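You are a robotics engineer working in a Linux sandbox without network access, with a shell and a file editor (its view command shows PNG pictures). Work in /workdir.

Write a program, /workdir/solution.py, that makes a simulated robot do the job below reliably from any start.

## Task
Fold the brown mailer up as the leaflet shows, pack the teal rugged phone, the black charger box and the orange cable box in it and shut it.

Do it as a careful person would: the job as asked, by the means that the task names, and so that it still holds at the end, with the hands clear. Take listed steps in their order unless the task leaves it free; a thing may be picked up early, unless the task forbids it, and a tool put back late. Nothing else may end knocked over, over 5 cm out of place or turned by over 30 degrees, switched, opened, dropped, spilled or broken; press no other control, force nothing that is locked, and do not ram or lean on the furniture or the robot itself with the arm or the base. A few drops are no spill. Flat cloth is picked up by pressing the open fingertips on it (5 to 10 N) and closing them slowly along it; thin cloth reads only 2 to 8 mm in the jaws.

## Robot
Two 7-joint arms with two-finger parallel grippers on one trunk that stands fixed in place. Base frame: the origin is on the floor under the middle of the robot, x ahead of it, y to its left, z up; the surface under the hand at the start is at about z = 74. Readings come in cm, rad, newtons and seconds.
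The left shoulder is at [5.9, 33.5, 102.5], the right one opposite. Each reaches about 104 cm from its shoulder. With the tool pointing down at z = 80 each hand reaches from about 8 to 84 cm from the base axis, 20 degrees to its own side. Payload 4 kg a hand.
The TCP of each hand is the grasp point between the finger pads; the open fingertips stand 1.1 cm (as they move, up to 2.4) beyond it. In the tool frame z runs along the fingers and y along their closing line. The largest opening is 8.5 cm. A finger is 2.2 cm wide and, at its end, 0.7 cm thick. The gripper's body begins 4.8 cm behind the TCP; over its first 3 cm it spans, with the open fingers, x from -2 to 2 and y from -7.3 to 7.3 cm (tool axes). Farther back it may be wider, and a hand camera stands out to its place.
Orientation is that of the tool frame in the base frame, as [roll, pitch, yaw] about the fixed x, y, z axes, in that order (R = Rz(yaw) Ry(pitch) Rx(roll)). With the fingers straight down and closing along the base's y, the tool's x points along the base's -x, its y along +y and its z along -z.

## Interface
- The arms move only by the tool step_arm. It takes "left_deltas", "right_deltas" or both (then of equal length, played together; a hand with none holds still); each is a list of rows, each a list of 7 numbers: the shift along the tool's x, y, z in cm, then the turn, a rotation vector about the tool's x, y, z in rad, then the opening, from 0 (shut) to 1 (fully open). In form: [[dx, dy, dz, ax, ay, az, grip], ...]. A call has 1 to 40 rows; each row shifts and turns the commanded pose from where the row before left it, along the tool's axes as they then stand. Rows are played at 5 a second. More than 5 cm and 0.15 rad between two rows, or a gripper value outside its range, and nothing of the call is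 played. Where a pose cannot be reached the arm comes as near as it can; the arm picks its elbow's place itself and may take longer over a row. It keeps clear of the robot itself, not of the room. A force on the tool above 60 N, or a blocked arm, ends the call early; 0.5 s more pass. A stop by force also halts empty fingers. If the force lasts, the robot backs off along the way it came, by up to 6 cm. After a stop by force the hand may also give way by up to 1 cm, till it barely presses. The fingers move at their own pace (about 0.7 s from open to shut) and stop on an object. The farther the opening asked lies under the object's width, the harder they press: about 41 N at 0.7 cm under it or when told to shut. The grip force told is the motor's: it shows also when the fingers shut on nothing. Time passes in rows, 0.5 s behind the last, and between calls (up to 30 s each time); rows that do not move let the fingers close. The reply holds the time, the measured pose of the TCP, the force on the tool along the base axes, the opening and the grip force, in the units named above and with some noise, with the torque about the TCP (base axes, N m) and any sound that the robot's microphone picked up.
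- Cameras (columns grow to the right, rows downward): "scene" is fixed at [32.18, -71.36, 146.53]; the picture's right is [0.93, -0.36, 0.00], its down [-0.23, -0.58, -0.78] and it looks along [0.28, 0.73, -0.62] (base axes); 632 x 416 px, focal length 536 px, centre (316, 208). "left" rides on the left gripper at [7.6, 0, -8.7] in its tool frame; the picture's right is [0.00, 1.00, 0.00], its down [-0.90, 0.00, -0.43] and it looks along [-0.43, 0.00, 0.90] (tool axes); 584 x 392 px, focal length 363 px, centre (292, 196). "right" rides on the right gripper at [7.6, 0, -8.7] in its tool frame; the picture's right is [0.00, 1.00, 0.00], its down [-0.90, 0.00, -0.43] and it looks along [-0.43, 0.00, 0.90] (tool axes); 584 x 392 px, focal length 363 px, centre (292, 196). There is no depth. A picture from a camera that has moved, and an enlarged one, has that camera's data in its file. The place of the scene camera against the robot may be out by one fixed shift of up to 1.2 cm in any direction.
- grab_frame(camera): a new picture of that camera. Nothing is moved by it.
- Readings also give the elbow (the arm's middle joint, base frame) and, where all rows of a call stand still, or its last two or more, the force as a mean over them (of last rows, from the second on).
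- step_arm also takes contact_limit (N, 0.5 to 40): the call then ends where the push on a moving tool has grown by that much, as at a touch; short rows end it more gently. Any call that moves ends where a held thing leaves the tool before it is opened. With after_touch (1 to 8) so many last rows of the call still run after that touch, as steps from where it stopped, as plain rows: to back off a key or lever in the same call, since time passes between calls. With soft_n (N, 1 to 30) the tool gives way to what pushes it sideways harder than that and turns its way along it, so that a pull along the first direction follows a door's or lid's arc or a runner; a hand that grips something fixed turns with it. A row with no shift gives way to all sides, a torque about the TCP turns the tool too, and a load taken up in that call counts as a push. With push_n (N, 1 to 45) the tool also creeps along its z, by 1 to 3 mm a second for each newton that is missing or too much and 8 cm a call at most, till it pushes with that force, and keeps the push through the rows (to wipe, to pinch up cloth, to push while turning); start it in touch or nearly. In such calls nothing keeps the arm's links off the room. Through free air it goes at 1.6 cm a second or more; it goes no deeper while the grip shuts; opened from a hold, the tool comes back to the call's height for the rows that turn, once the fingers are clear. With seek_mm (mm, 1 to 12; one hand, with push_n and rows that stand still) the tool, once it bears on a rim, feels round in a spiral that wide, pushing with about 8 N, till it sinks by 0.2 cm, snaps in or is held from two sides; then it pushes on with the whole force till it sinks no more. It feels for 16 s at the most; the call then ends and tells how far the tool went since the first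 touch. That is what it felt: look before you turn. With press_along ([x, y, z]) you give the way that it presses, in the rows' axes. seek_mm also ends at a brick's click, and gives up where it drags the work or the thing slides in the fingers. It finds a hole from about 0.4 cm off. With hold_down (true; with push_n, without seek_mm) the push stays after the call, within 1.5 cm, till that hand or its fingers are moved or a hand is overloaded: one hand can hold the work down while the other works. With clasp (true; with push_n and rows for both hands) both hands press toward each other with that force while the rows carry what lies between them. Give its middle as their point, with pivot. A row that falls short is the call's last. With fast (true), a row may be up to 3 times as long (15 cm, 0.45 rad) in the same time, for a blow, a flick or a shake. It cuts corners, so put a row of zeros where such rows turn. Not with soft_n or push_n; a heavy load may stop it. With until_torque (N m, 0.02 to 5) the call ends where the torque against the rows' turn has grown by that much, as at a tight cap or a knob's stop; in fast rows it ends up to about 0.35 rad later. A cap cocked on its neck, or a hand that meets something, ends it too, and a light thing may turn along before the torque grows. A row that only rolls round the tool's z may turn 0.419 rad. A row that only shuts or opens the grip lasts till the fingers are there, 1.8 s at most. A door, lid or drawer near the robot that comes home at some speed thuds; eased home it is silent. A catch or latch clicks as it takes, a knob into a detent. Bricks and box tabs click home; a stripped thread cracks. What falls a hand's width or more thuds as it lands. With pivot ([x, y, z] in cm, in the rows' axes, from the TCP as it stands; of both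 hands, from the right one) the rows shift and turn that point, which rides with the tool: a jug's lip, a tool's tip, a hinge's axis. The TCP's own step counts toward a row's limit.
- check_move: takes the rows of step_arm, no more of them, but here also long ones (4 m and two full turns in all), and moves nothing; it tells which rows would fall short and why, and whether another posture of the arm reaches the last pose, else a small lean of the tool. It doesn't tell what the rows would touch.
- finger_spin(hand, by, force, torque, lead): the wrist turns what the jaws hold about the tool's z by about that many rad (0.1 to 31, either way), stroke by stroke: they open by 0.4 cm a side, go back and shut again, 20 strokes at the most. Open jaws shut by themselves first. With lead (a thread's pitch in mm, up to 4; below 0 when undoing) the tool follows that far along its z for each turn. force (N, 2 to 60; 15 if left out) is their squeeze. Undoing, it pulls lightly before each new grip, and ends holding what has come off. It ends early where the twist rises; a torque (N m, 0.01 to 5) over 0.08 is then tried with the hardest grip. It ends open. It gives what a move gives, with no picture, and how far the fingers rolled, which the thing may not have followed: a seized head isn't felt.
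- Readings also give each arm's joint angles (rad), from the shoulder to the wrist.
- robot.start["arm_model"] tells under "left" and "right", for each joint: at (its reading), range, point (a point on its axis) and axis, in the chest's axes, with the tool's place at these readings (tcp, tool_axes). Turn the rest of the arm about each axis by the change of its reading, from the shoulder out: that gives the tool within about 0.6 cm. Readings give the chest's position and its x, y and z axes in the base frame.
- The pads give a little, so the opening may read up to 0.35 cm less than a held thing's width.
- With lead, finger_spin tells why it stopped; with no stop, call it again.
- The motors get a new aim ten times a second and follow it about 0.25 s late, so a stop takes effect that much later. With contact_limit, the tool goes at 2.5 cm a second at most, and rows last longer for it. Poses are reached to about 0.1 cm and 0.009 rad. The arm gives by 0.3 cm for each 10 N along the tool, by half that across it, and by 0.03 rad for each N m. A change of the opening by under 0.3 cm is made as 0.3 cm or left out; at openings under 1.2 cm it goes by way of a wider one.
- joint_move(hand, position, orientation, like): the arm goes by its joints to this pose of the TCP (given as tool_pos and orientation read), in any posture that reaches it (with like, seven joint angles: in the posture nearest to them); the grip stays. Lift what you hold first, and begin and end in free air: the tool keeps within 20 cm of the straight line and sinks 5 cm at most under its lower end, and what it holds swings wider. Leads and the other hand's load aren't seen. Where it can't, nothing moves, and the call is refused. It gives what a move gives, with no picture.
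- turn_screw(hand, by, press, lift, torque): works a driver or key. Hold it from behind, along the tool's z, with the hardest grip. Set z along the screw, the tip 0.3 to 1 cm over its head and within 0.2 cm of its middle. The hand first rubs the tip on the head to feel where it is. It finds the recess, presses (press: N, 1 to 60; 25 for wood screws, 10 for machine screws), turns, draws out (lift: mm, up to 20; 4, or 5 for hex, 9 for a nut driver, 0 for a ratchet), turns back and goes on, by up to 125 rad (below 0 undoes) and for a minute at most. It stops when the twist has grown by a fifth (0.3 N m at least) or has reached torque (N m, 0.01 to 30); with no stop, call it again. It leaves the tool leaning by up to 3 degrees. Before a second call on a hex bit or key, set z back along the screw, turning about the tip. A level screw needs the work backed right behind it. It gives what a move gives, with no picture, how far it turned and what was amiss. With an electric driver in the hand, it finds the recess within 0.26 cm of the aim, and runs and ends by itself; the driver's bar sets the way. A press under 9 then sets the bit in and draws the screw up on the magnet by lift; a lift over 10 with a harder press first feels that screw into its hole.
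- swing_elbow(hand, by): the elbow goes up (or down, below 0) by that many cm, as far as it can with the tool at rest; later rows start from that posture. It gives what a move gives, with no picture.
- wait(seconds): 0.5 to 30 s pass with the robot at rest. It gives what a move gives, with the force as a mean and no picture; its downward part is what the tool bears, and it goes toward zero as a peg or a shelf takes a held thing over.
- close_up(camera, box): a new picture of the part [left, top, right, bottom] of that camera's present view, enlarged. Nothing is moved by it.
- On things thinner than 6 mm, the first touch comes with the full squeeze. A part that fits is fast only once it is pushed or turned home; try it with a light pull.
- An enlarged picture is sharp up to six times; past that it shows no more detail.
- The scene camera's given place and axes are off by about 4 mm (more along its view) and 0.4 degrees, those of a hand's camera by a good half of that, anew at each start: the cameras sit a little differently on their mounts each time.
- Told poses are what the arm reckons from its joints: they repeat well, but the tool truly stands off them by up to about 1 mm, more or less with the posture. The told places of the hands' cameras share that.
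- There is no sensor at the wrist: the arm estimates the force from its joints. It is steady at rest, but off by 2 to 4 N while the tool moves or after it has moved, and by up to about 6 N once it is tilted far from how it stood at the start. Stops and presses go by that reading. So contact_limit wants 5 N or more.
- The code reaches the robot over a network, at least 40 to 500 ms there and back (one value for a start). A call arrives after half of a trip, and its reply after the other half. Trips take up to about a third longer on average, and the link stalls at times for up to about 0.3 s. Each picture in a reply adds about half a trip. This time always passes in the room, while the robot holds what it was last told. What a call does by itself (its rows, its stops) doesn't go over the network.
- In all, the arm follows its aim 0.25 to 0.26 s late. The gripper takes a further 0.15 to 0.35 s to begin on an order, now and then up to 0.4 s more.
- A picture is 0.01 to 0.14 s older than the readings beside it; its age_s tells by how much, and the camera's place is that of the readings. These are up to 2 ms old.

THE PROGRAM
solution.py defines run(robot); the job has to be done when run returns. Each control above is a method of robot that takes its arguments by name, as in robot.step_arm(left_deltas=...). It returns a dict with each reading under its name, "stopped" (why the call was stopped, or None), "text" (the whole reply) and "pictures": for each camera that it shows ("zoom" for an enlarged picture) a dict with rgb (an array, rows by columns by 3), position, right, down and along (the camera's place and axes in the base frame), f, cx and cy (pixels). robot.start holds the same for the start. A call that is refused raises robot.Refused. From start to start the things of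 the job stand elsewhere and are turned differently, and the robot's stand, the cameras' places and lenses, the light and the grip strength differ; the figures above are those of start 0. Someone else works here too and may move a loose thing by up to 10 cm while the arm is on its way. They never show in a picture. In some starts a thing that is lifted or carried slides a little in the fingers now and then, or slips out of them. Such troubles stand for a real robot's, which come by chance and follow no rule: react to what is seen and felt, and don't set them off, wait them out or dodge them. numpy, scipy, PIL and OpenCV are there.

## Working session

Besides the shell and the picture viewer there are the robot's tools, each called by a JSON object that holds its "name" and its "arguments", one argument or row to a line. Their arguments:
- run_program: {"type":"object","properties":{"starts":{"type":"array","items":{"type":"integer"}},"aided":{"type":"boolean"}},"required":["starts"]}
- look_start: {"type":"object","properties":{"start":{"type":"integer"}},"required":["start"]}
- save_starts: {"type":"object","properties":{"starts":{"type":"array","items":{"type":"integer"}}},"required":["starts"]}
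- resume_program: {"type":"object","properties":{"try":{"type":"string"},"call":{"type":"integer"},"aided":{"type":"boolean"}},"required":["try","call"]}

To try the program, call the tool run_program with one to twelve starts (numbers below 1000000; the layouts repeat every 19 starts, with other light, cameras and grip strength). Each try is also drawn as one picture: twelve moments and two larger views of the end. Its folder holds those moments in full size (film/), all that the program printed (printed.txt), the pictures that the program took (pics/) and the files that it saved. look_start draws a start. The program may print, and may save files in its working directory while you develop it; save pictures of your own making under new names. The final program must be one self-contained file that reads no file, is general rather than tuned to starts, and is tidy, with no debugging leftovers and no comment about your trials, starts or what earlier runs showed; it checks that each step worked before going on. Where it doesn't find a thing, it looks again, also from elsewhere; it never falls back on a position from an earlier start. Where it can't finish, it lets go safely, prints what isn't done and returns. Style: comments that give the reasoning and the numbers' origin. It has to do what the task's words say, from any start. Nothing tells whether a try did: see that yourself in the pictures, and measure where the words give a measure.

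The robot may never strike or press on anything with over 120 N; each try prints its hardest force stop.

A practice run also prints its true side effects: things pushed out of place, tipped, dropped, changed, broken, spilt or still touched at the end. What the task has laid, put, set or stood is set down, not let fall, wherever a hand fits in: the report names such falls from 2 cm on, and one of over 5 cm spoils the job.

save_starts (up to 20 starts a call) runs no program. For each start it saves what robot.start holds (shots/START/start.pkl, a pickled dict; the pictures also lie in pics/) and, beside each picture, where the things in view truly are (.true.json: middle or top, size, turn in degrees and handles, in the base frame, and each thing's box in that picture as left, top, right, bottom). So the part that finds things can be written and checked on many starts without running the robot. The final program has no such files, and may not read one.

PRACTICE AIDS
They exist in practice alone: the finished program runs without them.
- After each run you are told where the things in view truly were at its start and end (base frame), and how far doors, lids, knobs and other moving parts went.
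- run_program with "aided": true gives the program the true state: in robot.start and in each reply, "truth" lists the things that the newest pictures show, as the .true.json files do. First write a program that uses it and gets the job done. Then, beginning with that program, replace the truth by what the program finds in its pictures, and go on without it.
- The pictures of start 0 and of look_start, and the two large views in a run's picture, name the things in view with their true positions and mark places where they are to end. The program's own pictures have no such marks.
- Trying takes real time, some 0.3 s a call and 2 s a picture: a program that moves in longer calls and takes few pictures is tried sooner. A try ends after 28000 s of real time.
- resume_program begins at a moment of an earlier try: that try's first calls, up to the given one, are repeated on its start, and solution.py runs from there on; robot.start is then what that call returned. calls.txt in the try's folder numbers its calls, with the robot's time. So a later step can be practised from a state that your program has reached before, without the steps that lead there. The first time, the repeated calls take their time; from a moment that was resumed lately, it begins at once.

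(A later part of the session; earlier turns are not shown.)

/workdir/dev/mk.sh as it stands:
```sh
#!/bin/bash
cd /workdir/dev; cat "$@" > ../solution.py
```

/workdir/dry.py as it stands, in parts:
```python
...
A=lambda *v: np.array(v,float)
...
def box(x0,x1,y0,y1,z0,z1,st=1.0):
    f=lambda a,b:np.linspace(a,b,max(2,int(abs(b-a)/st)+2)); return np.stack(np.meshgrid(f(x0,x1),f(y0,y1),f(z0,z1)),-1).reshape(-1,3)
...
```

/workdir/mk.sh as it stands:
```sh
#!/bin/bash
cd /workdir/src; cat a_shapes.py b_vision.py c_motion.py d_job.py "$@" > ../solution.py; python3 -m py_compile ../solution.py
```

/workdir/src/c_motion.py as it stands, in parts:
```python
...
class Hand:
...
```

```bash
cd /workdir && cat src/b_vision.py; cat src/dbg.py; cat dry.py; cat res.py; cat src/x3.py; cat lg.sh mvf.sh
```

```text
# ------------------------------------------------------------------------------------- pictures

WRIST = 30.9  # behind the TCP, from the arm's model


def shoulder(side):
    return vec(5.9, -33.5 * side, 102.5)


def tool_pose(read, hand):
    return vec(*read[f'{hand}_tool_pos']), Rotation.from_euler('xyz', read[f'{hand}_orientation']).as_matrix()


def robot_balls(read):
    """Balls (x, y, z, radius) that cover both arms, to tell which pixels the robot hides."""
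    balls = []
    for s, hand in NAME.items():
        p, R = tool_pose(read, hand)
        half = read[f'{hand}_gripper_width'] / 2
        tool = [(0, k * (half + y), z, r) for k in (-1, 1)
                for y, z, r in ((0.4, 1.3, 1.5), (0.4, -0.3, 1.5), (1.5, -2.5, 2.4))]
        tool += [(0, k * 4.3, -6, 3.4) for k in (-1, 1)] + [(0, 0, -z, 5) for z in range(10, 31, 4)]
        tool += [(7.6, 0, -8.7, 2.6), (4.5, 0, -17, 5.5), (-4.5, 0, -13.5, 3.8)]
        balls += [(*(p + R @ ball[:3]), ball[3]) for ball in tool]
        # The links are about 9 cm thick.
        joints = [shoulder(s), vec(*read[f'{hand}_elbow']), p - WRIST * R[:, 2]]
        balls += [(*q, 6.5) for a, b in zip(joints, joints[1:]) for q in np.linspace(a, b, 10)]
    return np.array(balls)


class View:
    """One picture, sorted into colours, with the camera's place."""

    def __init__(self, camera, picture, read, error):
        self.camera, self.error = camera, error
        self.position = np.asarray(picture['position'], float)
        self.axes = np.array([picture[k] for k in ('right', 'down', 'along')], float)
        self.f, self.centre = picture['f'], vec(picture['cx'], picture['cy']) - 0.5
        rgb = np.asarray(picture['rgb'], np.float32)
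        self.size = rgb.shape[1::-1]
        v, u = np.mgrid[2:self.size[1]:4, 2:self.size[0]:4]
        rays = np.dstack([u - self.centre[0], v - self.centre[1], np.full(u.shape, self.f)]) @ self.axes
        rays /= np.linalg.norm(rays, axis=2, keepdims=True)
        balls = robot_balls(read)
        offsets = balls[:, :3] - self.position
        tangents = (offsets ** 2).sum(1) - balls[:, 3] ** 2
        hidden = (rays @ offsets[tangents > 0].T > np.sqrt(tangents[tangents > 0])).any(2)
        self.open = cv2.resize(np.float32(~hidden), self.size, interpolation=cv2.INTER_NEAREST)

        # The grey table is the white reference, which takes out the light and the colour cast.
        spots = self.position + rays * ((TABLE - self.position[2]) / np.minimum(rays[..., 2:], -1e-3))
        sample = rgb[v, u]
        grey = (np.ptp(sample, axis=2) < 0.2 * sample.max(2)) & (sample.max(2) > 50)
        table = grey & ~hidden & (abs(spots[..., 0] - 53) < 17) & (abs(spots[..., 1]) < 45)
        white = np.median(sample[table if table.sum() > 100 else grey], axis=0) if grey.any() else vec(160, 160, 160)
        rgb = rgb / np.float32(white)
        self.light = rgb.mean(2)
        # Warmth reads 0 on the table, 0.14 on the card, 0.3 or more on orange and -0.3 on teal, in sun
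        # or shade; greenness tells teal (0.1) from blue (0). The 0.1 keeps grain from passing for colour.
        red, green, blue = np.moveaxis(rgb / (rgb.sum(2, keepdims=True) + 0.1), 2, 0)
        warmth = red - blue
        black = ramp(self.light, 0.5, 0.28) * ramp(warmth, 0.1, 0.05) * ramp(rgb[..., 1] - rgb[..., 0], 0.08, 0.05)
        self.colours = {
            'brown': ramp(warmth, 0.03, 0.11),
            'teal': ramp(warmth, -0.08, -0.16) * ramp(green - (red + blue) / 2, 0.015, 0.05),
            'orange': self.unlabelled(ramp(warmth, 0.19, 0.28)), 'black': self.unlabelled(black)}
        # The glossy boxes pale under the lamps and cast soft shadows, so their edges go by contrast alone.
        self.contrasts = {**self.colours, 'orange': self.unlabelled(ramp(warmth, 0.04, 0.13)),
                          'black': self.unlabelled(2 * np.log(1.3 / np.clip(self.light + 0.1, 0, 1.3)))}

    def unlabelled(self, colour):
        """Fill in the print and the barcodes, which are under 2.2 cm wide."""
        distance = (self.position[2] - TABLE) / max(0.5, -self.axes[2, 2])
        size = 2 * int(1.1 * self.f / distance) + 1
        filled = cv2.morphologyEx(colour * self.open, cv2.MORPH_CLOSE, np.ones((size, size), np.uint8))
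        return np.maximum(colour, filled)

    def project(self, points, error=None):
        """Pixels and depths. An error holds the camera's shift and turn in its own axes."""
        error = self.error if error is None else error
        d = ((points - self.position) @ self.axes.T - error[:3]) @ cv2.Rodrigues(np.radians(error[3:6]))[0]
        depth = np.maximum(d[..., 2], 1.0)
        return self.centre + self.f * d[..., :2] / depth[..., None], depth

    def at(self, image, pixels):
        """The image's values at these pixels; 0 beyond its border."""
        flat = np.float32(pixels).reshape(-1, 1, 2)
        parts = [cv2.remap(image, flat[i:i + 30000], None, cv2.INTER_LINEAR) for i in range(0, len(flat), 30000)]
        return np.concatenate(parts).reshape(pixels.shape[:-1])

    def silhouette(self, solids, scale=1.0):
        image = np.zeros((int(self.size[1] * scale), int(self.size[0] * scale)), np.uint8)
        for pixels, depth in map(self.project, solids):
            if depth.min() > 2:
                cv2.fillConvexPoly(image, cv2.convexHull(np.int32(((pixels + 0.5) * scale - 0.5) * 16)), 1, shift=4)
        return image

    def without(self, solids):
        """The same view with these solids, and 2 px round them, counted as hidden."""
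        view = copy(self)
        view.open = self.open * (1 - cv2.dilate(self.silhouette(solids), np.ones((5, 5), np.uint8)))
        return view

    def outline(self, shape, state, reach):
        """Pair the model's outline with the colour edges within `reach` cm of it.

        Returns the edge points' numbers, their outward normals and the pixels found, and how
        many points were in plain view."""
        pixels, depth = self.project(shape.edges(state))
        way = self.project(shape.edges(state, 0.05))[0] - pixels
        normal = way[:, ::-1] * (1, -1) / (np.linalg.norm(way, axis=1, keepdims=True) + 1e-9)
        drawn = np.float32(self.silhouette(shape.solids(state), 2))

        def covered(step):
            return self.at(drawn, (pixels + step * normal) * 2 + 0.5) > 0.5

        normal[covered(2)] *= -1
        seen = np.minimum(self.at(self.open, pixels - 4 * normal), self.at(self.open, pixels + 4 * normal)) > 0.9
        keep = np.flatnonzero(seen & covered(-2) & ~covered(0.8) & ~covered(3) & ~covered(6))
        if len(keep) < 5:
            return keep[:0], normal[:0], pixels[:0], 0
        span = max(3.0, reach * self.f / np.median(depth[keep]))
        steps = np.arange(-span - 2, span + 2, 0.5)
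        line = pixels[keep, None] + steps[:, None] * normal[keep, None]
        # Look for a drop from the colour (2 px inside) to none (2 px outside); prefer near ones.
        drop = cv2.filter2D(self.at(self.contrasts[shape.colour], line), -1, vec(1, 1, 1, 1, 0, -1, -1, -1, -1)[None] / 4)
        drop *= cv2.erode(self.at(self.open, line), np.ones((1, 9), np.uint8))
        drop /= np.maximum(1, cv2.dilate(drop, np.ones((1, 13), np.uint8)))
        best = (drop - 0.2 * (steps / span) ** 2).argmax(1)
        rows = np.flatnonzero(drop[np.arange(len(keep)), best] > 0.45)
        return keep[rows], normal[keep[rows]], line[rows, best[rows]], len(keep)


# -------------------------------------------------------------------------------------- fitting

# How far the cameras may be off (shift, turn), as the robot's description gives it, and how far
# blur may move a colour edge outward or inward.
CAMERA_SPREAD = {'scene': vec(0.9, 0.9, 1.0, 0.4, 0.4, 0.4, 0.08), 'left': vec(*[0.25] * 6, 0.08),
                 'right': vec(*[0.25] * 6, 0.08)}


def fit(views, shape, start, creases=(), reaches=(1.5, 0.7, 0.35), calibrate=False):
    """Refine a state on the outline in all views. With `calibrate`, the cameras' errors too.

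    Returns the state and the share of the visible outline that agrees with it."""
    keys = ['x', 'y', 'yaw', *creases]
    cameras = {view.camera: view.error for view in views} if calibrate else {}
    prior = np.concatenate([[start.get(k, 0) for k in keys], np.zeros(7 * len(cameras))])
    spread = np.concatenate([[3, 3, 15], [8] * len(creases), *[CAMERA_SPREAD[c] for c in cameras]])
    values = np.concatenate([prior[:len(keys)], *cameras.values()])

    def state_of(values):
        return {**start, **dict(zip(keys, values))}

    def misses(values):
        points = shape.edges(state_of(values))
        errors = dict(zip(cameras, values[len(keys):].reshape(-1, 7)))
        result = []
        for view, (index, normal, found, _) in zip(views, pairs):
            error = errors.get(view.camera, view.error)
            pixels, depth = view.project(points[index], error)
            result.append(((pixels - found) * normal).sum(1) * depth / view.f + error[6])
        return np.concatenate(result)

    def residuals(values):
        # Cauchy loss, so that false edges pull little. Neighbouring points share their errors,
        # so each is trusted to 0.25 cm only, though they scatter by less than 0.1.
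        miss = misses(values) / scale
        return np.concatenate([np.sign(miss) * np.sqrt(np.log1p(miss ** 2)) * scale / 0.25, (values - prior) / spread])

    for reach in reaches:
        pairs = [view.outline(shape, state_of(values), reach) for view in views]
        scale = reach / 3
        values = least_squares(residuals, values, method='lm', x_scale=spread, max_nfev=12 * len(values)).x
        for error, new in zip(cameras.values(), values[len(keys):].reshape(-1, 7)):
            error[:] = new
    return state_of(values), (abs(misses(values)) < 0.25).sum() / max(40, sum(pair[3] for pair in pairs))


def best_match(views, shape, states):
    """The state whose silhouette covers the most of the colour and the least of anything else.

    The first one wins where the pictures tell them apart by less than 2 cm2."""
    scores = 2.0 * (np.arange(len(states)) == 0)
    gains = [cv2.resize((2 * view.colours[shape.colour] - 1) * view.open, None, fx=0.5, fy=0.5,
                        interpolation=cv2.INTER_AREA) for view in views]
    for i, state in enumerate(states):
        solids = shape.solids(state)
        for view, gain in zip(views, gains):
            pixel = 2 * view.project(solids[0][0])[1] / view.f
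            scores[i] += (view.silhouette(solids, 0.5) * gain).sum() * pixel ** 2
    return states[int(scores.argmax())]


def coloured_share(views, shape, state):
    """How much of the shape shows its colour, in the view that has the most of it."""
    areas = [view.silhouette(shape.solids(state)) * view.open for view in views]
    return max((area * view.colours[shape.colour]).sum() / max(100, area.sum()) for view, area in zip(views, areas))


def plan_view(views, colour, xs, ys, height):
    """A map of the colour on a level plane, the mean of the views that see each spot, and their number."""
    spots = np.dstack([*np.meshgrid(xs, ys), np.full((len(ys), len(xs)), TABLE + height)])
    total, count = np.zeros((2, len(ys), len(xs)), np.float32)
    for view in views:
        pixels = view.project(spots)[0]
        seen = view.at(view.open, pixels)
        total += seen * view.at(view.light if colour == 'light' else view.colours[colour], pixels)
        count += seen
    return total / np.maximum(count, 1e-3), count


def search_mailer(views, state, count=4):
    """The few places within reach where the mailer, folded as in `state`, lies most fully on brown."""
    solids = MAILER.solids({**state, 'x': 0, 'y': 0, 'yaw': 0})
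    points = np.vstack([0.7 * s[:len(s) // 2] + 0.3 * s.mean(0) for s in solids] + [s.mean(0) for s in solids])
    # Whatever is seen of it has to be brown; a place that no camera sees earns nothing.
    gains = [(view.colours['brown'] - 0.75) * view.open for view in views]

    def best(xs, ys, yaw):
        shifts = np.stack([*np.meshgrid(xs, ys), np.zeros((len(ys), len(xs)))], -1).reshape(-1, 1, 3)
        spots = points @ turn(Z, yaw).T + shifts
        scores = sum(view.at(gain, view.project(spots)[0]).sum(1) for view, gain in zip(views, gains))
        return scores.max(), *shifts[scores.argmax(), 0, :2], yaw

    near = np.linspace(-2, 2, 5)
    rough = [best(np.arange(24, 72, 2.5), np.arange(-28, 29, 2.5), yaw) for yaw in range(-180, 180, 8)]
    places = []
    for _, x, y, yaw in sorted((best(x + near, y + near, yaw) for _, x, y, yaw in rough), reverse=True):
        if all(abs(wrap(yaw - place['yaw'])) > 25 for place in places):
            places.append({**state, 'x': x, 'y': y, 'yaw': yaw})
    return places[:count]


def search_item(views, item, edge, count=5):
    """The few places on the table with the item's colour over its footprint and none round it."""
    xs, ys = np.arange(edge - 2, edge + 56, 0.5), np.arange(-60, 60, 0.5)
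    colour, seen = plan_view(views, item.colour, xs, ys, item.height)
    seen = np.minimum(seen, 1)
    grid = np.stack(np.meshgrid(*[np.arange(-10, 10.1, 0.5)] * 2), -1)

    def mean(area, unseen):
        # A hidden spot counts half as much as a seen one, and as `unseen`.
        area, weight = np.float32(area), 0.5 + 0.5 * seen
        return cv2.filter2D(colour * seen + unseen * 0.5 * (1 - seen), -1, area) / cv2.filter2D(weight, -1, area)

    scores = []
    for yaw in range(0, 180, 10):
        beyond = (abs(grid @ turn(Z, yaw)[:2, :2]) - (item.width / 2, item.length / 2)).max(-1)
        # The phone is teal only round its screen: the rim is what counts.
        scores.append(mean((beyond < 0) & (beyond > -1), 0) - 2 * mean((beyond > 1.2) & (beyond < 3), 0.1))
    scores, places = np.array(scores), []
    for _ in range(count):
        k, j, i = np.unravel_index(scores.argmax(), scores.shape)
        places.append({'x': xs[i], 'y': ys[j], 'yaw': 10 * k})
        scores[:, max(0, j - 10):j + 10, max(0, i - 10):i + 10] = -9
    return places


def find_table_edge(views, x_inside):
    """The table's near edge as (x at y = 0, slope in degrees): the first long step from light to
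    dark on the way from `x_inside` towards the robot."""
    xs, ys = np.arange(8, x_inside, 0.25), np.arange(-40, 40, 1.0)
    light, count = plan_view(views, 'light', xs, ys, 0)
    light[count < 0.5] = np.nan
    step = np.nan_to_num(light[:, 4:] - light[:, :-4])
    slopes = np.arange(-6, 6.1, 0.5)
    scores = np.array([np.median([np.roll(row, int(round(y * np.tan(np.radians(slope)) / 0.25)))
                                  for y, row in zip(ys, step)], axis=0) for slope in slopes])
    strong = np.flatnonzero(scores.max(0) > 0.1)
    if not len(strong):
        return None
    scores[:, :max(0, strong[-1] - 8)] = 0
    k, i = np.unravel_index(cv2.blur(scores, (3, 3)).argmax(), scores.shape)
    return xs[i + 2], slopes[k]


# ---- dev only
import pickle,os,time
np.set_printoptions(precision=2,suppress=True,linewidth=220)
< truncated lines 282-305 >
... if r.get('heard'): print('   heard',self.n,r['heard'])
    return r
Link.call=call
TN={'front':'front wall','back':'back wall','lid':'lid','flap':'tuck flap'}
for _s in('left','right'): TN.update({f'{_s} outer':f'{_s} outer wall',f'{_s} top':f'{_s} wall top',f'{_s} inner':f'{_s} inner wall',f'{_s} front ear':f'{_s} front ear',f'{_s} back ear':f'{_s} back ear',f'{_s} wing':f'{_s} lid wing'})
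_vi=View.__init__
def vi(self,camera,picture,read,error):
    _vi(self,camera,picture,read,error); self.raw=(camera,picture,{k:v for k,v in read.items() if k not in('pictures','truth')})
View.__init__=vi
def short(n): return ''.join(w[0] for w in n.split()) if ' ' in n else n
def report(job,tag,extra=''):
    s=job.state; n=job.link.n; m=TR.get('brown mailer'); o=f"#{n} t{job.link.read['t']:.0f} {tag} ({s['x']:.1f} {s['y']:.1f} {s['yaw']:.0f})"
    if m and n-m['n']<6: o+=f" err {s['x']-m['centre'][0]:.1f} {s['y']-m['centre'][1]:.1f} {wrap(s['yaw']-m['yaw']):.0f}"
    last=job.__dict__.setdefault('_last',{})
    for k,v in TN.items():
        t=TR.get('brown mailer '+v); t=t['now'] if t and n-t['n']<6 else None; e=s.get(k,0); le,lt=last.get(k,(0,0))
        if abs(e-le)>3 or (t is not None and abs(t-lt)>2):
            o+=f" {short(k)}={e:.0f}"+('' if t is None else f"/{t:.0f}"); last[k]=(e,lt if t is None else t)
    print(o,extra)
def dump(job,tag,views,**k):
    NV[0]+=1
    pickle.dump(dict(tag=tag,views=[v.raw for v in views],errors=job.errors,state=dict(job.state),edge=job.edge,truth=dict(TR),n=job.link.n,**k),open(f'look{NV[0]:02d}.pkl','wb'))
_ex=Bench.explain; AG=[0]
def ex(*a,**k):
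    r=_ex(*a,**k); AG[0]=max(AG[0],r[1]); return r
Bench.explain=ex
_look=Bench.look
def look(self,*g,**k):
    before=dict(self.state); AG[0]=0
    try: _look(self,*g,**k)
    finally: dump(self,'look',self.views,before=before,guesses=g); report(self,'look',f'q{AG[0]:.2f}')
Bench.look=look
_spot=Bench.spot_item
def spot(self,views,item):
    r=_spot(self,views,item); t=TR.get(item.name)
    if item is CHARGER or not r: dump(self,'item',views,item=item.name)
    print('  ',item.name[:6],r and np.round([r['x'],r['y'],r['yaw']],1),r and t and np.round([r['x']-t['centre'][0],r['y']-t['centre'][1],wrap(2*(r['yaw']-t['yaw']))/2],1)); return r
Bench.spot_item=spot
_rc=Job.recheck
def rc(self,hand,item,state):
    r=None
    try: r=_rc(self,hand,item,state); return r
    finally:
        dump(self,'hover',self.views,item=item.name,start=state); t=TR.get(item.name); f,q=fit(self.views,item,state,reaches=(2.5,1.5,.7,.35))
        print('   hover',item.name[:6],f'q{q:.2f}',np.round([f[k]-state[k] for k in('x','y','yaw')],1),t and np.round([f['x']-t['centre'][0],f['y']-t['centre'][1],wrap(2*(f['yaw']-t['yaw']))/2],1))
Job.recheck=rc
_survey=Bench.survey
def survey(self):
    try: _survey(self)
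    finally: dump(self,'survey',self.views); report(self,'survey',self.edge and np.round(self.edge,1))
Bench.survey=survey

_mv=Hand.move
def mv(self,*a,**k):
    r=_mv(self,*a,**k)
    if k.get('hold',0)>=2 and 'truth' in self.link.robot.start:
        JOB[0].close_view(JOB[0].box.origin+4*Z,40); print('   HOLD',*[f"{short(k)}={TR['brown mailer '+v]['now']:.0f}" for k,v in TN.items() if 'brown mailer '+v in FRESH and abs(TR['brown mailer '+v]['now'])>2])
    return r
Hand.move=mv
_run=run
def run(robot):
    try: _run(robot)
    except Exception: print(traceback.format_exc()[-700:]); builtins.print('FAILED',repr(sys.exc_info()[1]))
_ji=Job.__init__
def ji(self,robot): JOB.append(self); _ji(self,robot)
Job.__init__=ji
"""kinematic dry run of src/: joint margins, hand-hand and hand-mailer clearance.  dry.py x y yaw edge"""
import sys,pickle,numpy as np
from scipy.spatial import cKDTree
from scipy.spatial.transform import Rotation as Rot
A=lambda *v: np.array(v,float)
exec(open('dev/kin.py').read())
for f in('a_shapes','b_vision','c_motion','d_job'): exec(compile(open(f'/workdir/src/{f}.py').read(),f,'exec'))
reach=tip_reach
def box(x0,x1,y0,y1,z0,z1,st=1.0):
    f=lambda a,b:np.linspace(a,b,max(2,int(abs(b-a)/st)+2)); return np.stack(np.meshgrid(f(x0,x1),f(y0,y1),f(z0,z1)),-1).reshape(-1,3)
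_c={}
def cloud(g):
    g=round(g,1)
    if g in _c: return _c[g]
    t=reach(g); w=g*4.25; P=[]
    for s in(-1,1):
        P+=[box(-1.1,1.1,s*w,s*(w+.75),t-3.75,t),box(-1.95,1.95,s*w,s*(w+3.1),t-5.6,t-4.6),box(-1.95,1.95,0,s*(6+1.3*g),-7.5,-5.0)]
    a=np.linspace(0,6.28,20)
    for z in np.arange(-31,-6.5,1.5): r=3.75 if z>-11 else 4.6; P.append(np.c_[r*np.cos(a),r*np.sin(a),z+0*a])
    P+=[box(6.2,9,-1.4,1.4,-10.2,-7.2),box(4,8.5,-4.5,4.5,-20,-14,1.5),box(-6.5,-4,-2.5,2.5,-16,-11,1.5)]
    _c[g]=np.vstack(P); return _c[g]
def stack():
    f=sys._getframe(2); o=[]
    while f: o.append(f'{f.f_code.co_name}:{f.f_lineno}' if f.f_code.co_filename=='d_job' else f.f_code.co_name); f=f.f_back
    return o
def where(): return [n for n in stack() if ':' in n and 'lambda' not in n and 'step' not in n][:2]
class Fake:
    class Refused(Exception): pass
    def __init__(s):
        s.start=pickle.load(open('shots/16/start.pkl','rb')); s.n=0; s.t=0; s.job=None; s.w={}
        s.arm={h:Arm(s.start,h) for h in('left','right')}; s.q={h:s.arm[h].q0.copy() for h in s.arm}
        s.P={h:[np.array(s.start[h+'_tool_pos']),Rot.from_euler('xyz',s.start[h+'_orientation']).as_matrix(),1.] for h in('left','right')}
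    def pts(s,h): p,R,g=s.P[h]; return p+cloud(g)@R.T
    def card(s):
        S=MAILER.solids(s.job.state); w=np.random.RandomState(0).dirichlet([.3]*4,150)
        return cKDTree(np.vstack([MAILER.edges(s.job.state)]+[w@x[[0,1,2,len(x)//2-1]] for x in S]))
    def reply(s,stopped=None,heard=''):
        r=dict(s.start); r.update(text='',stopped=stopped,t=s.t,heard=heard)
        for h,(p,R,g) in s.P.items(): r[h+'_tool_pos']=list(p); r[h+'_orientation']=list(Rot.from_matrix(R).as_euler('xyz')); r[h+'_gripper_width']=max(.36,g*8.5+(1 if any(n.startswith(('pick','pack')) for n in stack()) and g*8.5<5 else 0)); r[h+'_ft_force']=[-9,18*np.sign(p[1]-s.job.state['y']),0] if 'fold_front_wall' not in ''.join(stack()) else [-9,0,0]; r[h+'_joint angles']=list(np.round(s.q[h],2))
        return r
    def step_arm(s,left_deltas=None,right_deltas=None,**k):
        s.n+=1; D={h:d for h,d in(('left',left_deltas),('right',right_deltas)) if d}; dm=99; low=99; st=None; err=0; mar={h:(9,0) for h in D}; am=99; jump=0; el=999; cm=99
        free='travel' in stack(); card=s.card() if free else None
        for i in range(len(next(iter(D.values())))):
            s.t+=.2
            for h,d in D.items():
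                p,R,g=s.P[h]; row=np.array(d[i]); assert np.linalg.norm(row[:3])<5 and np.linalg.norm(row[3:6])<.15,(row,where())
                s.P[h]=[p+R@row[:3],R@Rot.from_rotvec(row[3:6]).as_matrix(),row[6]]; p,R,g=s.P[h]
                q,e=s.arm[h].ik(s.q[h],(p,R)); jump=max(jump,abs(q-s.q[h]).max()); s.q[h]=q; err=max(err,e); m=np.minimum(q-s.arm[h].lo,s.arm[h].hi-q); mar[h]=min(mar[h],(m.min(),m.argmin()+1))
                low=min(low,s.pts(h)[np.abs(cloud(g)[:,2]-reach(g))>4,2].min()-74)
                if free: cm=min(cm,card.query(s.pts(h),distance_upper_bound=4)[0].min())
                if 'contact_limit' in k and (s.pts(h)[:,2].min()<74.05 or 'lower' in stack() and i>=(11 if any('shut_lid' in n for n in stack()) else 8 if any('pack' in n for n in stack()) else 3)): st='touch'
            dm=min(dm,cKDTree(s.pts('left')).query(s.pts('right'),distance_upper_bound=8)[0].min())
            am=min(am,s.gap()); el=min(el,*[s.arm[h].fk(s.q[h])[2][3:6,2].min() for h in D])
            if st: break
        s.t+=.8; bad=[]
        if dm<2.5: bad.append(f'hands {dm:.1f}')
        if cm<1: bad.append(f'card {cm:.1f}')
        if low<1.2: bad.append(f'low {low:.1f}')
        if err>3e-3: bad.append(f'SHORT {err:.3f}')
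        if am<12: bad.append(f'arms {am:.1f}')
        if el<87: bad.append(f'elbow {el:.0f}')
        if jump>.6: bad.append(f'jump {jump:.1f}')
        for h,(a,c) in mar.items():
            if a<.1: bad.append(f'{h} j{c} {a:.2f} q{s.q[h].round(1)} wrist {(s.P[h][0]-30.9*s.P[h][1][:,2]).round(0)} box {s.job.box.origin.round(0)}')
        if bad: print(f'  call {s.n} {where()}: {bad}')
        return s.reply(st,'click' if k.get('push_n')==12 else '')
    def gap(s):
        P=[]
        for h in s.arm:
            p,R,pts,_=s.arm[h].fk(s.q[h]); k=[pts[1],pts[3],pts[5],p-R[:,2]*14]; P.append(np.vstack([np.linspace(a,c,12) for a,c in zip(k,k[1:])]))
        return cKDTree(P[0]).query(P[1])[0].min()
    def joint_move(s,hand,position,orientation,like):
        s.n+=1; h=hand; R=Rot.from_euler('xyz',orientation).as_matrix(); q=A(*like); p,R0,_,_=s.arm[h].fk(q); g=s.P[h][2]
        q=min((s.arm[h].ik(A(*like[:6],j7),(A(*position),R),pull=A(*like)) for j7 in(-2.5,-1.2,0,1.2,2.5)),key=lambda r:(r[1]>3e-3,np.linalg.norm(r[0]-like))); q,e=q
        q0=s.q[h]; p0=s.P[h][0]; dev=0; sink=0; am=99; cm=99; card=s.card(); dm=99
        for t in np.linspace(0,1,21):
            s.q[h]=q0+t*(q-q0); p,Rt=s.arm[h].fk(s.q[h])[:2]; s.P[h]=[p,Rt,g]; dev=max(dev,np.linalg.norm(p-np.linspace(p0,position,30),axis=1).min()); sink=max(sink,min(p0[2],position[2])-p[2]); am=min(am,s.gap())
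            cm=min(cm,card.query(s.pts(h),distance_upper_bound=5)[0].min()); dm=min(dm,cKDTree(s.pts('left')).query(s.pts('right'),distance_upper_bound=8)[0].min())
        s.P[h][:2]=A(*position),R; s.t+=1+2.5*abs(q-q0).max()
        if dev>12 or sink>3 or am<12 or e>3e-3 or cm<3 or dm<3: print(f'  call {s.n} joint_move {h} {where()} dev {dev:.0f} sink {sink:.0f} arms {am:.0f} card {cm:.1f} hands {dm:.1f} e {e:.3f} from {q0.round(1)}')
        return s.reply()
def dry(x,y,yaw,edge,items=((57,30,20),(50,-34,70),(65,-35,130))):
    f=Fake(); job=f.job=Job(f); IT=dict(zip((PHONE,CHARGER,CABLE),[dict(zip(('x','y','yaw'),i)) for i in items]))
    def survey():
        for s,h in job.hands.items(): h.jump(job.watch_pose(s,3))
        job.state.update(x=x,y=y,yaw=yaw); job.edge=(edge,0); job.items=dict(IT)
        job.items={}; job.spot_item=lambda *a:None; job.scan([],[PHONE]); job.items=dict(IT)
    def look(*a,around=False):
        if around:
            job.state.update(front=70,back=70)
            for s in job.parked:
                for dx in(-14,14,0): job.hands[s].travel(job.watch_pose(s,dx))
    job.survey=survey; job.look=look; job.view=job.close_view=lambda *a:type('V',(),dict(without=lambda *a:None))(); job.spot_item=lambda v,i,*a,**k:IT[i]
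    globals()['fit']=lambda v,s,st,*a,**k:(st,1)
    job.survey()
    for st in job.steps(): job.step(*st)
if __name__=='__main__':
    if len(sys.argv)==5 and '.' in sys.argv[1]: dry(*map(float,sys.argv[1:5]))
    else:
        L=pickle.load(open('layouts.pkl','rb')); E={3:20.5,4:34,6:20.5,8:26,9:32,10:30,11:26}
        for k in map(int,sys.argv[1:] or range(19)):
            print('==',k); dry(*L[k][:3],L[k][3] or E[k],L[k][4])
"""res.py RUN START CALL [holder] -> src/xr.py: resume(robot) gives a Job in the state of the last look at or before CALL"""
import sys,pickle,glob,re,numpy as np
run,start,call=sys.argv[1],sys.argv[2],int(sys.argv[3]); holder=int(sys.argv[4]) if len(sys.argv)>4 else None
D=[pickle.load(open(f,'rb')) for f in sorted(glob.glob(f'/workdir/runs/{run}_start{start}/look*.pkl'))]
d=[d for d in D if d['n']<=call][-1]; s=[d for d in D if d['tag']=='survey'][0]['truth']
items={k:dict(x=s[n]['centre'][0],y=s[n]['centre'][1],yaw=s[n]['yaw']) for k,n in(('PHONE','teal rugged phone'),('CHARGER','black charger box'),('CABLE','orange cable box')) if n in s}
f=lambda o:{k:round(float(v),2) for k,v in o.items()}
open('/workdir/src/xr.py','w').write(f'''
def resume(robot):
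    r=robot.wait(seconds=0.5)
    class P:
        def __getattr__(s,k): return getattr(robot,k)
    p=P(); p.start={{**robot.start,**r}}
    job=Job(p); job.link.n={call}+1
    for k,v in { {k:np.round(v,3).tolist() for k,v in d['errors'].items()} }.items(): job.errors[k][:]=v
    job.state={f(d['state'])}; job.edge={tuple(map(float,d['edge']))}
    job.items={{{', '.join(f'{k}:{f(v)}' for k,v in items.items())}}}
    job.holder={holder}; job.parked={{s for s in NAME if s!=job.holder}}
    if job.holder: job.hands[job.holder].pose=job.hands[job.holder].pose._replace(grip=0.)
    job.scene=job.view('scene'); return job
def angles(job,*names):
    job.close_view(job.box.origin+4*Z,40); return ' '.join(f"{{short(k)}}={{TR['brown mailer '+TN[k]]['now']:.0f}}" for k in names if 'brown mailer '+TN[k] in FRESH)
def go(job,a,b=None):
    try:
        for st in job.steps()[a:b]: job.step(*st); print('DONE',st[0])
    except (GiveUp,Snag) as t: print('Stopped:',t)
def run(robot):
    try: main(resume(robot))
    except Exception: print(traceback.format_exc()[-700:]); builtins.print('FAILED',repr(sys.exc_info()[1]))
''')
print(d['n'],f(d['state']))

def main(job):
    side=RIGHT; hand,box,out=job.use(side),job.box,side*X
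    def A(tag): print('X',tag,angles(job,'right outer','right top','right inner'),job.link.heard,(box.R.T@hand.force).round(0))
    wall = Crease((FLOOR_X * side, 0, CARD / 2), out); crease=wall.next(0, OUTER + TOP / 2); length=INNER+TOP/2
    R = aim(-Z - 0.12 * crease.flat, -Y)
    def pad(angle, radius, height):
        return box.pad(crease.point * (1, 1, 0) + radius * crease.along(angle) + height * Z, R, 0.6, crease.flat)
    hand.travel(pad(0, length + 0.8, 9))
    hand.move(pad(0, length + 0.7, 0.6))
    hand.lower(1.2, limit=5, step=0.2)
    table = 0.6 + (hand.pose.p - pad(0, length, 0.6).p)[2]
    hand.move(pad(0, length - 1, table - 0.12), step=0.6)
    for a in (3, 6, 10, 15, 21, 28, 35, 42):
        hand.move(pad(a, length - 1, table + 0.6 * np.sin(np.radians(a)))); A(a)
    hand.move(box.pad(vec(23.6 * side, 0, 3), R, 0.6, out), box.pad(vec(23.6 * side, 0, 0.15), R, 0.6, out)); A('free')
    def push(outer, inner, overlap=0.9):
        return box.pad(wall.next(outer, OUTER + TOP / 2).at(inner, INNER) + overlap * R[:, 2], R, 0.6, out)
    for p in ((0,10),(0,20),(3,32),(12,36),(25,36),(40,34),(55,30,1.2),(70,25,1.5),(86,20,1.5),(70,15,1.5),(55,5,1.5)):
        hand.move(push(*p)); A(p)
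    hand.move(box.pad(vec(21 * side, 0, 9), R, 0.6, out), box.pad(vec(22 * side, 0, 13), R, 0.6, out)); A('free')
    R = aim(vec(0, 0.08, -1), -Y)
    way = [(22, 13), (21.5, 7.5), (19, 7.5), (17, 9), (14, 10.5), (10.8, 11), (9.3, 10.7), (7.7, 9.8), (6.5, 8.4),(6, 6.9), (6.1, 5.5), (6.3, 4.2), (6.4, 3), (6.4, 1.8), (6.4, 0.7)]
    for x,z in way: hand.move(box.pad(vec(x * side, -0.3, z), R, 0.73, -out)); A((x,z))
    for grip in (0.5, 0.35, 0.25, 0.17, 0, 0.3):
        hand.move(box.tip(vec(9.5 * side, -0.3, 0.7), R, grip), hold=0.4); A(grip)
#!/bin/bash
# lg.sh run start [from] : the log without the move lines
grep -v '^   \. \|HOLD\|NOTE' runs/$1_start$2/log.txt | tail -n +${3:-1} | cut -c1-${4:-150}
mv_ () 
{ 
    awk -v a=$3 -v b=$4 '$1=="." && $2>=a && $2<=b' runs/$1_start$2/log.txt | cut -c6-150 | sed 's/mv<//; s/stopped in r/STOP/; s/\.\([] ]\)/\1/g; s/  */ /g'
}
```

```bash
cd /workdir && python3 - <<'E'
s=open('dry.py').read()
s=s.replace("def where():","""def _force(self):
    f=sys._getframe(1)
    return 10*f.f_locals['self'].box.R@f.f_locals['crease'].flat if f.f_code.co_name=='lift_edge' else A(0,0,40)
Hand.force=property(_force)
def where():""")
s=s.replace("'click' if k.get('push_n')==12 else ''","'click' if k.get('push_n')==25 else ''")
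open('dry.py','w').write(s)
E
time (for k in 0 3 7 10; do timeout 550 python3 dry.py $k > /tmp/dry$k.txt 2>&1 & done; wait); cat /tmp/dry{0,3,7,10}.txt | cut -c1-200; nproc; sed -n 1,30p src/dbg.py
```

```text
== 0
  call 54 ['fold_back_wall:418']: ['low 1.2']
  call 108 ['stand_side_flap:488', 'fold_side_wall:511']: ['hands 1.7']
  call 140 ['stand_side_flap:488', 'fold_side_wall:511']: ['hands 2.1']
== 3
  call 54 ['fold_back_wall:418']: ['left j4 0.04 q[-0.9  1.7 -1.3  2.5  2.4  0.7  0.7] wrist [30. 36. 97.] box [36. -1. 74.]']
  call 55 ['fold_back_wall:418']: ['left j4 0.04 q[-0.9  1.7 -1.3  2.5  2.4  0.7  0.7] wrist [30. 36. 97.] box [36. -1. 74.]']
  call 56 ['fold_back_wall:420']: ['left j4 0.07 q[-1.   1.6 -1.2  2.2  1.1  0.4  0.7] wrist [39. 40. 94.] box [36. -1. 74.]']
  call 121 ['stand_side_flap:488', 'fold_side_wall:511']: ['hands 1.7']
  call 153 ['stand_side_flap:488', 'fold_side_wall:511']: ['hands 2.1']
  call 190 ['pick:572', 'pack:590']: ['right j4 0.07 q[-0.6  0.4 -0.8  2.5  0.7  0.6 -0.1] wrist [ 30. -32. 113.] box [45. -1. 74.]']
  call 192 ['pick:575', 'pack:590']: ['right j4 0.07 q[-0.3  0.6 -0.5  2.5  1.   0.5 -0.4] wrist [ 32. -31. 107.] box [45. -1. 74.]']
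  call 193 ['pick:578', 'pack:590']: ['right j4 0.07 q[-0.3  0.6 -0.5  2.5  1.   0.5 -0.4] wrist [ 32. -31. 107.] box [45. -1. 74.]']
  call 194 ['pick:584', 'pack:590']: ['right j4 0.10 q[-0.5  0.4 -0.9  2.3  0.5  0.8 -0. ] wrist [ 33. -28. 116.] box [45. -1. 74.]']
  call 250 ['bend_flap:676']: ['left j4 0.06 q[ 0.6  0.6 -0.2  2.5 -0.2 -1.1 -1.7] wrist [ 26.  16. 106.] box [45. -1. 74.]']
== 7
  call 121 ['stand_side_flap:488', 'fold_side_wall:511']: ['hands 1.7']
  call 153 ['stand_side_flap:488', 'fold_side_wall:511']: ['hands 2.1']
== 10
  call 134 ['stand_side_flap:488', 'fold_side_wall:511']: ['hands 1.7']
  call 166 ['stand_side_flap:488', 'fold_side_wall:511']: ['hands 2.1']
  call 266 ['leave_lid:648', 'bend_flap:681']: ['jump 0.7']
2

# ---- dev only
import pickle,os,time
np.set_printoptions(precision=2,suppress=True,linewidth=220)
import builtins,sys,traceback
LOG=open('log.txt','w',buffering=1)
def print(*a):
    builtins.print(*a,file=LOG)
    if str(a[0]).startswith('Stopped'): builtins.print(str(a[0])[:120])
TR={}; FRESH=set(); JOB=[]; NV=[0]
_call=Link.call
def call(self,control,**k):
    r=_call(self,control,**k); self.n=getattr(self,'n',0)+1
    if 'truth' in r:
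        FRESH.clear()
        for t in r['truth']: TR[t['name']]=t; FRESH.add(t['name']); t['n']=self.n
    if control in('step_arm','joint_move'):
        f=sys._getframe(1); w=[]
        while f:
            if f.f_code.co_name not in('play','move','travel','call','<lambda>','step','run') and 'solution' in f.f_code.co_filename: w.append(f.f_code.co_name)
            f=f.f_back
        B=JOB[0].box; o=''
        for h in JOB[0].hands.values():
            if h.name+'_deltas' in k or k.get('hand')==h.name or JOB[0].holder==h.side: o+=f" {h.name[0].upper()}{B.local(h.tip).round(1)} F{(B.R.T@vec(*r[h.name+'_ft_force'])).round(0)} w{h.width:.2f}"
        print(f"   . {self.n} t{r['t']:.0f} {'<'.join(w[:2])}{o}",(r['stopped'] or '')[:12])
    notes=[l[:130] for l in r.get('text','').split('\n') if any(w in l for w in('reach','leant','stopped')) and 'as much as' not in l and 'hardest' not in l]
    if notes: print('   NOTE',self.n,notes)
    if r.get('heard'): print('   heard',self.n,r['heard'])
    return r
Link.call=call
real	0m10.685s
user	0m20.799s
sys	0m0.217s
```

```bash
cd /workdir && ./mk.sh dbg.py
```

```text
(no output)
```

{"name": "run_program", "arguments": {
  "starts": [0,2,3,4,5,6,9,12,13,15,17,18],
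  "aided": true
}}

```text
start 0: the program ran to its end; ended at 712 s after 370 calls; force stops 0; side effects: none; picture: runs/044_start0/film.png
truly, at the start (base frame, cm): brown mailer middle [48.4, 2.3, 74.1], turned -109.0 degrees; teal rugged phone middle [77.9, 25.4, 74.8], turned 133.0 degrees; brown mailer inside top [48.8, 2.2, 74.3], turned -109.0 degrees; black charger box middle [59.0, -28.4, 75.3], turned 136.0 degrees; orange cable box middle [76.9, -34.6, 74.9], turned 169.0 degrees; brown mailer left inner wall middle [54.9, 21.1, 74.1], turned to 0.0 degrees (shut 90.0, open 0.0); brown mailer left wall top middle [53.8, 17.9, 74.1], turned to -0.0 degrees (shut 90.0, open 0.0); brown mailer left outer wall middle [52.7, 14.6, 74.1], turned to -0.0 degrees (shut 90.0, open 0.0); brown mailer left front ear middle [43.9, 16.7, 74.1], turned to -0.0 degrees (shut 90.0, open 0.0); brown mailer left back ear middle [60.8, 10.9, 74.1], turned to 0.0 degrees (shut 90.0, open 0.0); brown mailer right inner wall middle [41.9, -16.5, 74.1], turned to 0.0 degrees (shut 90.0, open 0.0); brown mailer right back ear middle [52.9, -12.0, 74.1], turned to -0.0 degrees (shut 90.0, open 0.0); brown mailer right wall top middle [43.0, -13.3, 74.1], turned to 0.0 degrees (shut 90.0, open 0.0); brown mailer right outer wall middle [44.1, -10.0, 74.1], turned to -0.0 degrees (shut 90.0, open 0.0); brown mailer front wall middle [39.9, 5.3, 74.1], turned to 0.0 degrees (shut 90.0, open 0.0); brown mailer right lid wing middle [61.8, -14.0, 74.1], turned to 0.0 degrees (shut 90.0, open 0.0)
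truly, at the end (base frame, cm): brown mailer right wall top middle [51.2, -7.6, 80.4], turned to 92.0 degrees (shut 90.0, open 0.0); brown mailer left wall top middle [52.5, 11.4, 80.4], turned to 91.3 degrees (shut 90.0, open 0.0); blue narrow plug middle [53.2, 45.3, 74.4], turned -90.0 degrees; brown mailer right outer wall middle [51.2, -7.9, 77.3], turned to 89.6 degrees (shut 90.0, open 0.0); brown mailer left outer wall middle [52.5, 11.7, 77.3], turned to 89.6 degrees (shut 90.0, open 0.0); brown mailer right lid wing middle [51.3, -6.8, 77.9], turned to 89.3 degrees (shut 90.0, open 0.0); brown mailer right inner wall middle [51.2, -7.2, 77.3], turned to 87.4 degrees (shut 90.0, open 0.0); brown mailer left lid wing middle [52.5, 10.6, 77.9], turned to 89.3 degrees (shut 90.0, open 0.0); blue usb cable middle [45.1, 47.5, 74.2]; brown mailer left inner wall middle [52.5, 11.0, 77.3], turned to 88.1 degrees (shut 90.0, open 0.0); blue wide plug middle [53.2, 49.7, 74.4], turned -90.0 degrees; black cased phone middle [72.6, 47.5, 79.7], turned -90.0 degrees; yellow narrow plug middle [53.2, 55.1, 74.4], turned -90.0 degrees; brown mailer lid middle [51.9, 1.9, 80.2], turned to 91.5 degrees (shut 90.0, open 0.0); yellow usb cable middle [45.1, 57.3, 74.2]; yellow wide plug middle [53.2, 59.5, 74.4], turned -90.0 degrees
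truly, parts that move: brown mailer left inner wall turns from 90 (shut) to 0 (open) degrees: 0 at the start, 0 to 110.5 on the way, 88.1 at the end; brown mailer left wall top turns from 90 (shut) to 0 (open) degrees: -0 at the start, -0.2 to 98.6 on the way, 91.3 at the end; brown mailer left outer wall turns from 90 (shut) to 0 (open) degrees: -0 at the start, -0.1 to 90.4 on the way, 89.6 at the end; brown mailer left front ear turns from 90 (shut) to 0 (open) degrees: -0 at the start, -27.9 to 158.7 on the way, 89.5 at the end; brown mailer left back ear turns from 90 (shut) to 0 (open) degrees: 0 at the start, -27.8 to 157.9 on the way, 89.5 at the end; brown mailer right inner wall turns from 90 (shut) to 0 (open) degrees: 0 at the start, 0 to 106.1 on the way, 87.4 at the end; brown mailer right back ear turns from 90 (shut) to 0 (open) degrees: -0 at the start, -29 to 155.8 on the way, 89.5 at the end; brown mailer right wall top turns from 90 (shut) to 0 (open) degrees: 0 at the start, -0.8 to 98.8 on the way, 92 at the end

start 2: the program ran to its end; ended at 769 s after 393 calls; force stops 0; side effects: none; picture: runs/044_start2/film.png
truly, at the start (base frame, cm): brown mailer middle [35.5, -2.2, 74.1], turned -93.0 degrees; teal rugged phone middle [73.1, 35.0, 74.8], turned 6.0 degrees; brown mailer inside top [35.9, -2.2, 74.3], turned -93.0 degrees; black charger box middle [39.4, -37.4, 75.3], turned -51.0 degrees; orange cable box middle [56.8, -26.6, 74.9], turned 56.0 degrees; brown mailer left lid wing middle [54.0, 8.1, 74.1], turned to 0.0 degrees (shut 90.0, open 0.0); brown mailer left back ear middle [44.9, 9.6, 74.1], turned to 0.0 degrees (shut 90.0, open 0.0); brown mailer lid middle [53.4, -2.9, 74.1], turned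 to -0.0 degrees (shut 90.0, open 0.0); brown mailer back wall middle [44.6, -2.6, 74.1], turned to -0.0 degrees (shut 90.0, open 0.0); brown mailer tuck flap middle [62.0, -3.3, 74.1], turned to 0.0 degrees (shut 90.0, open 0.0); brown mailer left outer wall middle [36.1, 10.8, 74.1], turned to -0.0 degrees (shut 90.0, open 0.0); brown mailer left wall top middle [36.2, 14.3, 74.1], turned to 0.0 degrees (shut 90.0, open 0.0); brown mailer left inner wall middle [36.4, 17.7, 74.1], turned to 0.0 degrees (shut 90.0, open 0.0); mailer leaflet middle [83.1, 0.7, 87.3], turned -87.0 degrees; brown mailer right inner wall middle [34.6, -22.0, 74.1], turned to 0.0 degrees (shut 90.0, open 0.0); brown mailer right lid wing middle [53.0, -14.0, 74.1], turned to 0.0 degrees (shut 90.0, open 0.0)
truly, at the end (base frame, cm): black cased phone middle [62.6, 47.5, 79.7], turned -90.0 degrees; brown mailer right wall top middle [50.0, -5.6, 80.4], turned to 91.5 degrees (shut 90.0, open 0.0); brown mailer left wall top middle [50.1, 13.4, 80.4], turned to 92.5 degrees (shut 90.0, open 0.0); blue narrow plug middle [43.2, 45.3, 74.4], turned -90.0 degrees; brown mailer right outer wall middle [50.0, -6.0, 77.3], turned to 89.6 degrees (shut 90.0, open 0.0); brown mailer left outer wall middle [50.1, 13.7, 77.3], turned to 89.6 degrees (shut 90.0, open 0.0); brown mailer right lid wing middle [50.1, -4.9, 77.9], turned to 89.0 degrees (shut 90.0, open 0.0); brown mailer left lid wing middle [50.1, 12.6, 77.9], turned to 89.2 degrees (shut 90.0, open 0.0); brown mailer right inner wall middle [50.0, -5.3, 77.3], turned to 87.9 degrees (shut 90.0, open 0.0); brown mailer left inner wall middle [50.0, 13.0, 77.3], turned to 86.8 degrees (shut 90.0, open 0.0); blue wide plug middle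 [43.2, 49.7, 74.4], turned -90.0 degrees; blue usb cable middle [35.1, 47.5, 74.2]; white cased phone middle [62.6, 56.5, 79.7], turned -90.0 degrees; yellow narrow plug middle [43.2, 55.1, 74.4], turned -90.0 degrees; brown mailer lid middle [50.1, 3.9, 80.2], turned to 91.5 degrees (shut 90.0, open 0.0); yellow wide plug middle [43.2, 59.5, 74.4], turned -90.0 degrees
truly, parts that move: brown mailer left lid wing turns from 90 (shut) to 0 (open) degrees: 0 at the start, -1 to 154.8 on the way, 89.2 at the end; brown mailer left back ear turns from 90 (shut) to 0 (open) degrees: 0 at the start, -28.4 to 157.6 on the way, 89.5 at the end; brown mailer lid turns from 90 (shut) to 0 (open) degrees: -0 at the start, -5.2 to 91.5 on the way, 91.5 at the end; brown mailer back wall turns from 90 (shut) to 0 (open) degrees: -0 at the start, -0.2 to 148.3 on the way, 90.8 at the end; brown mailer tuck flap turns from 90 (shut) to 0 (open) degrees: 0 at the start, -2.2 to 111.2 on the way, 88.1 at the end; brown mailer left outer wall turns from 90 (shut) to 0 (open) degrees: -0 at the start, -0.1 to 90.4 on the way, 89.6 at the end; brown mailer left wall top turns from 90 (shut) to 0 (open) degrees: 0 at the start, -0.2 to 98.4 on the way, 92.5 at the end; brown mailer left inner wall turns from 90 (shut) to 0 (open) degrees: 0 at the start, 0 to 108.7 on the way, 86.8 at the end

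start 3: the program ran to its end; ended at 720 s after 354 calls; force stops 0; side effects: none; picture: runs/044_start3/film.png
truly, at the start (base frame, cm): brown mailer middle [32.3, -7.0, 74.1], turned -76.0 degrees; teal rugged phone middle [49.4, 30.5, 74.8], turned -115.0 degrees; brown mailer inside top [32.7, -6.9, 74.3], turned -76.0 degrees; black charger box middle [27.3, -34.7, 75.3], turned -48.0 degrees; orange cable box middle [48.3, -31.3, 74.9], turned 109.0 degrees; brown mailer left lid wing middle [47.1, 8.1, 74.1], turned to 0.0 degrees (shut 90.0, open 0.0); powerbank middle [42.0, -62.0, 75.5], turned -90.0 degrees; brown mailer left back ear middle [38.0, 6.9, 74.1], turned to 0.0 degrees (shut 90.0, open 0.0); brown mailer right inner wall middle [37.1, -26.3, 74.1], turned to 0.0 degrees (shut 90.0, open 0.0); cell clamp middle [42.0, -63.7, 75.5], turned -90.0 degrees; brown mailer lid middle [49.7, -2.6, 74.1], turned to -0.0 degrees (shut 90.0, open 0.0); green cell middle [43.4, -63.7, 75.1], turned -90.0 degrees; brown mailer right wall top middle [36.2, -23.0, 74.1], turned to 0.0 degrees (shut 90.0, open 0.0); brown mailer back wall middle [41.1, -4.8, 74.1], turned to -0.0 degrees (shut 90.0, open 0.0); brown mailer left outer wall middle [29.1, 5.6, 74.1], turned to -0.0 degrees (shut 90.0, open 0.0); brown mailer left wall top middle [28.3, 9.0, 74.1], turned to -0.0 degrees (shut 90.0, open 0.0)
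truly, at the end (base frame, cm): brown mailer left wall top middle [46.3, 8.8, 80.4], turned to 91.9 degrees (shut 90.0, open 0.0); brown mailer right wall top middle [46.9, -10.2, 80.5], turned to 82.3 degrees (shut 90.0, open 0.0); black cased phone middle [57.6, 47.5, 79.7], turned -90.0 degrees; brown mailer left outer wall middle [46.3, 9.1, 77.3], turned to 89.6 degrees (shut 90.0, open 0.0); brown mailer left lid wing middle [46.4, 8.0, 77.9], turned to 89.0 degrees (shut 90.0, open 0.0); brown mailer right outer wall middle [46.9, -10.5, 77.3], turned to 89.6 degrees (shut 90.0, open 0.0); brown mailer left inner wall middle [46.3, 8.4, 77.3], turned to 87.4 degrees (shut 90.0, open 0.0); brown mailer right lid wing middle [47.0, -9.4, 77.9], turned to 89.1 degrees (shut 90.0, open 0.0); brown mailer right inner wall middle [46.9, -9.8, 77.4], turned to 97.0 degrees (shut 90.0, open 0.0); blue narrow plug middle [38.2, 45.3, 74.4], turned -90.0 degrees; blue wide plug middle [38.2, 49.7, 74.4], turned -90.0 degrees; brown mailer lid middle [46.7, -0.7, 80.2], turned to 91.5 degrees (shut 90.0, open 0.0); blue usb cable middle [30.1, 47.5, 74.2]; white cased phone middle [57.6, 56.5, 79.7], turned -90.0 degrees; yellow narrow plug middle [38.2, 55.1, 74.4], turned -90.0 degrees; brown mailer back wall middle [52.5, -0.5, 77.3], turned to 90.8 degrees (shut 90.0, open 0.0)
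truly, parts that move: brown mailer left lid wing turns from 90 (shut) to 0 (open) degrees: 0 at the start, -0.7 to 151.8 on the way, 89 at the end; brown mailer left back ear turns from 90 (shut) to 0 (open) degrees: 0 at the start, -29.7 to 157.3 on the way, 89.5 at the end; brown mailer right inner wall turns from 90 (shut) to 0 (open) degrees: 0 at the start, 0 to 99.4 on the way, 97 at the end; brown mailer lid turns from 90 (shut) to 0 (open) degrees: -0 at the start, -3.2 to 91.5 on the way, 91.5 at the end; brown mailer right wall top turns from 90 (shut) to 0 (open) degrees: 0 at the start, -0.2 to 98.7 on the way, 82.3 at the end; brown mailer back wall turns from 90 (shut) to 0 (open) degrees: -0 at the start, -0 to 148.6 on the way, 90.8 at the end; brown mailer left outer wall turns from 90 (shut) to 0 (open) degrees: -0 at the start, -0.1 to 90.4 on the way, 89.6 at the end; brown mailer left wall top turns from 90 (shut) to 0 (open) degrees: -0 at the start, -0.2 to 98.6 on the way, 91.9 at the end

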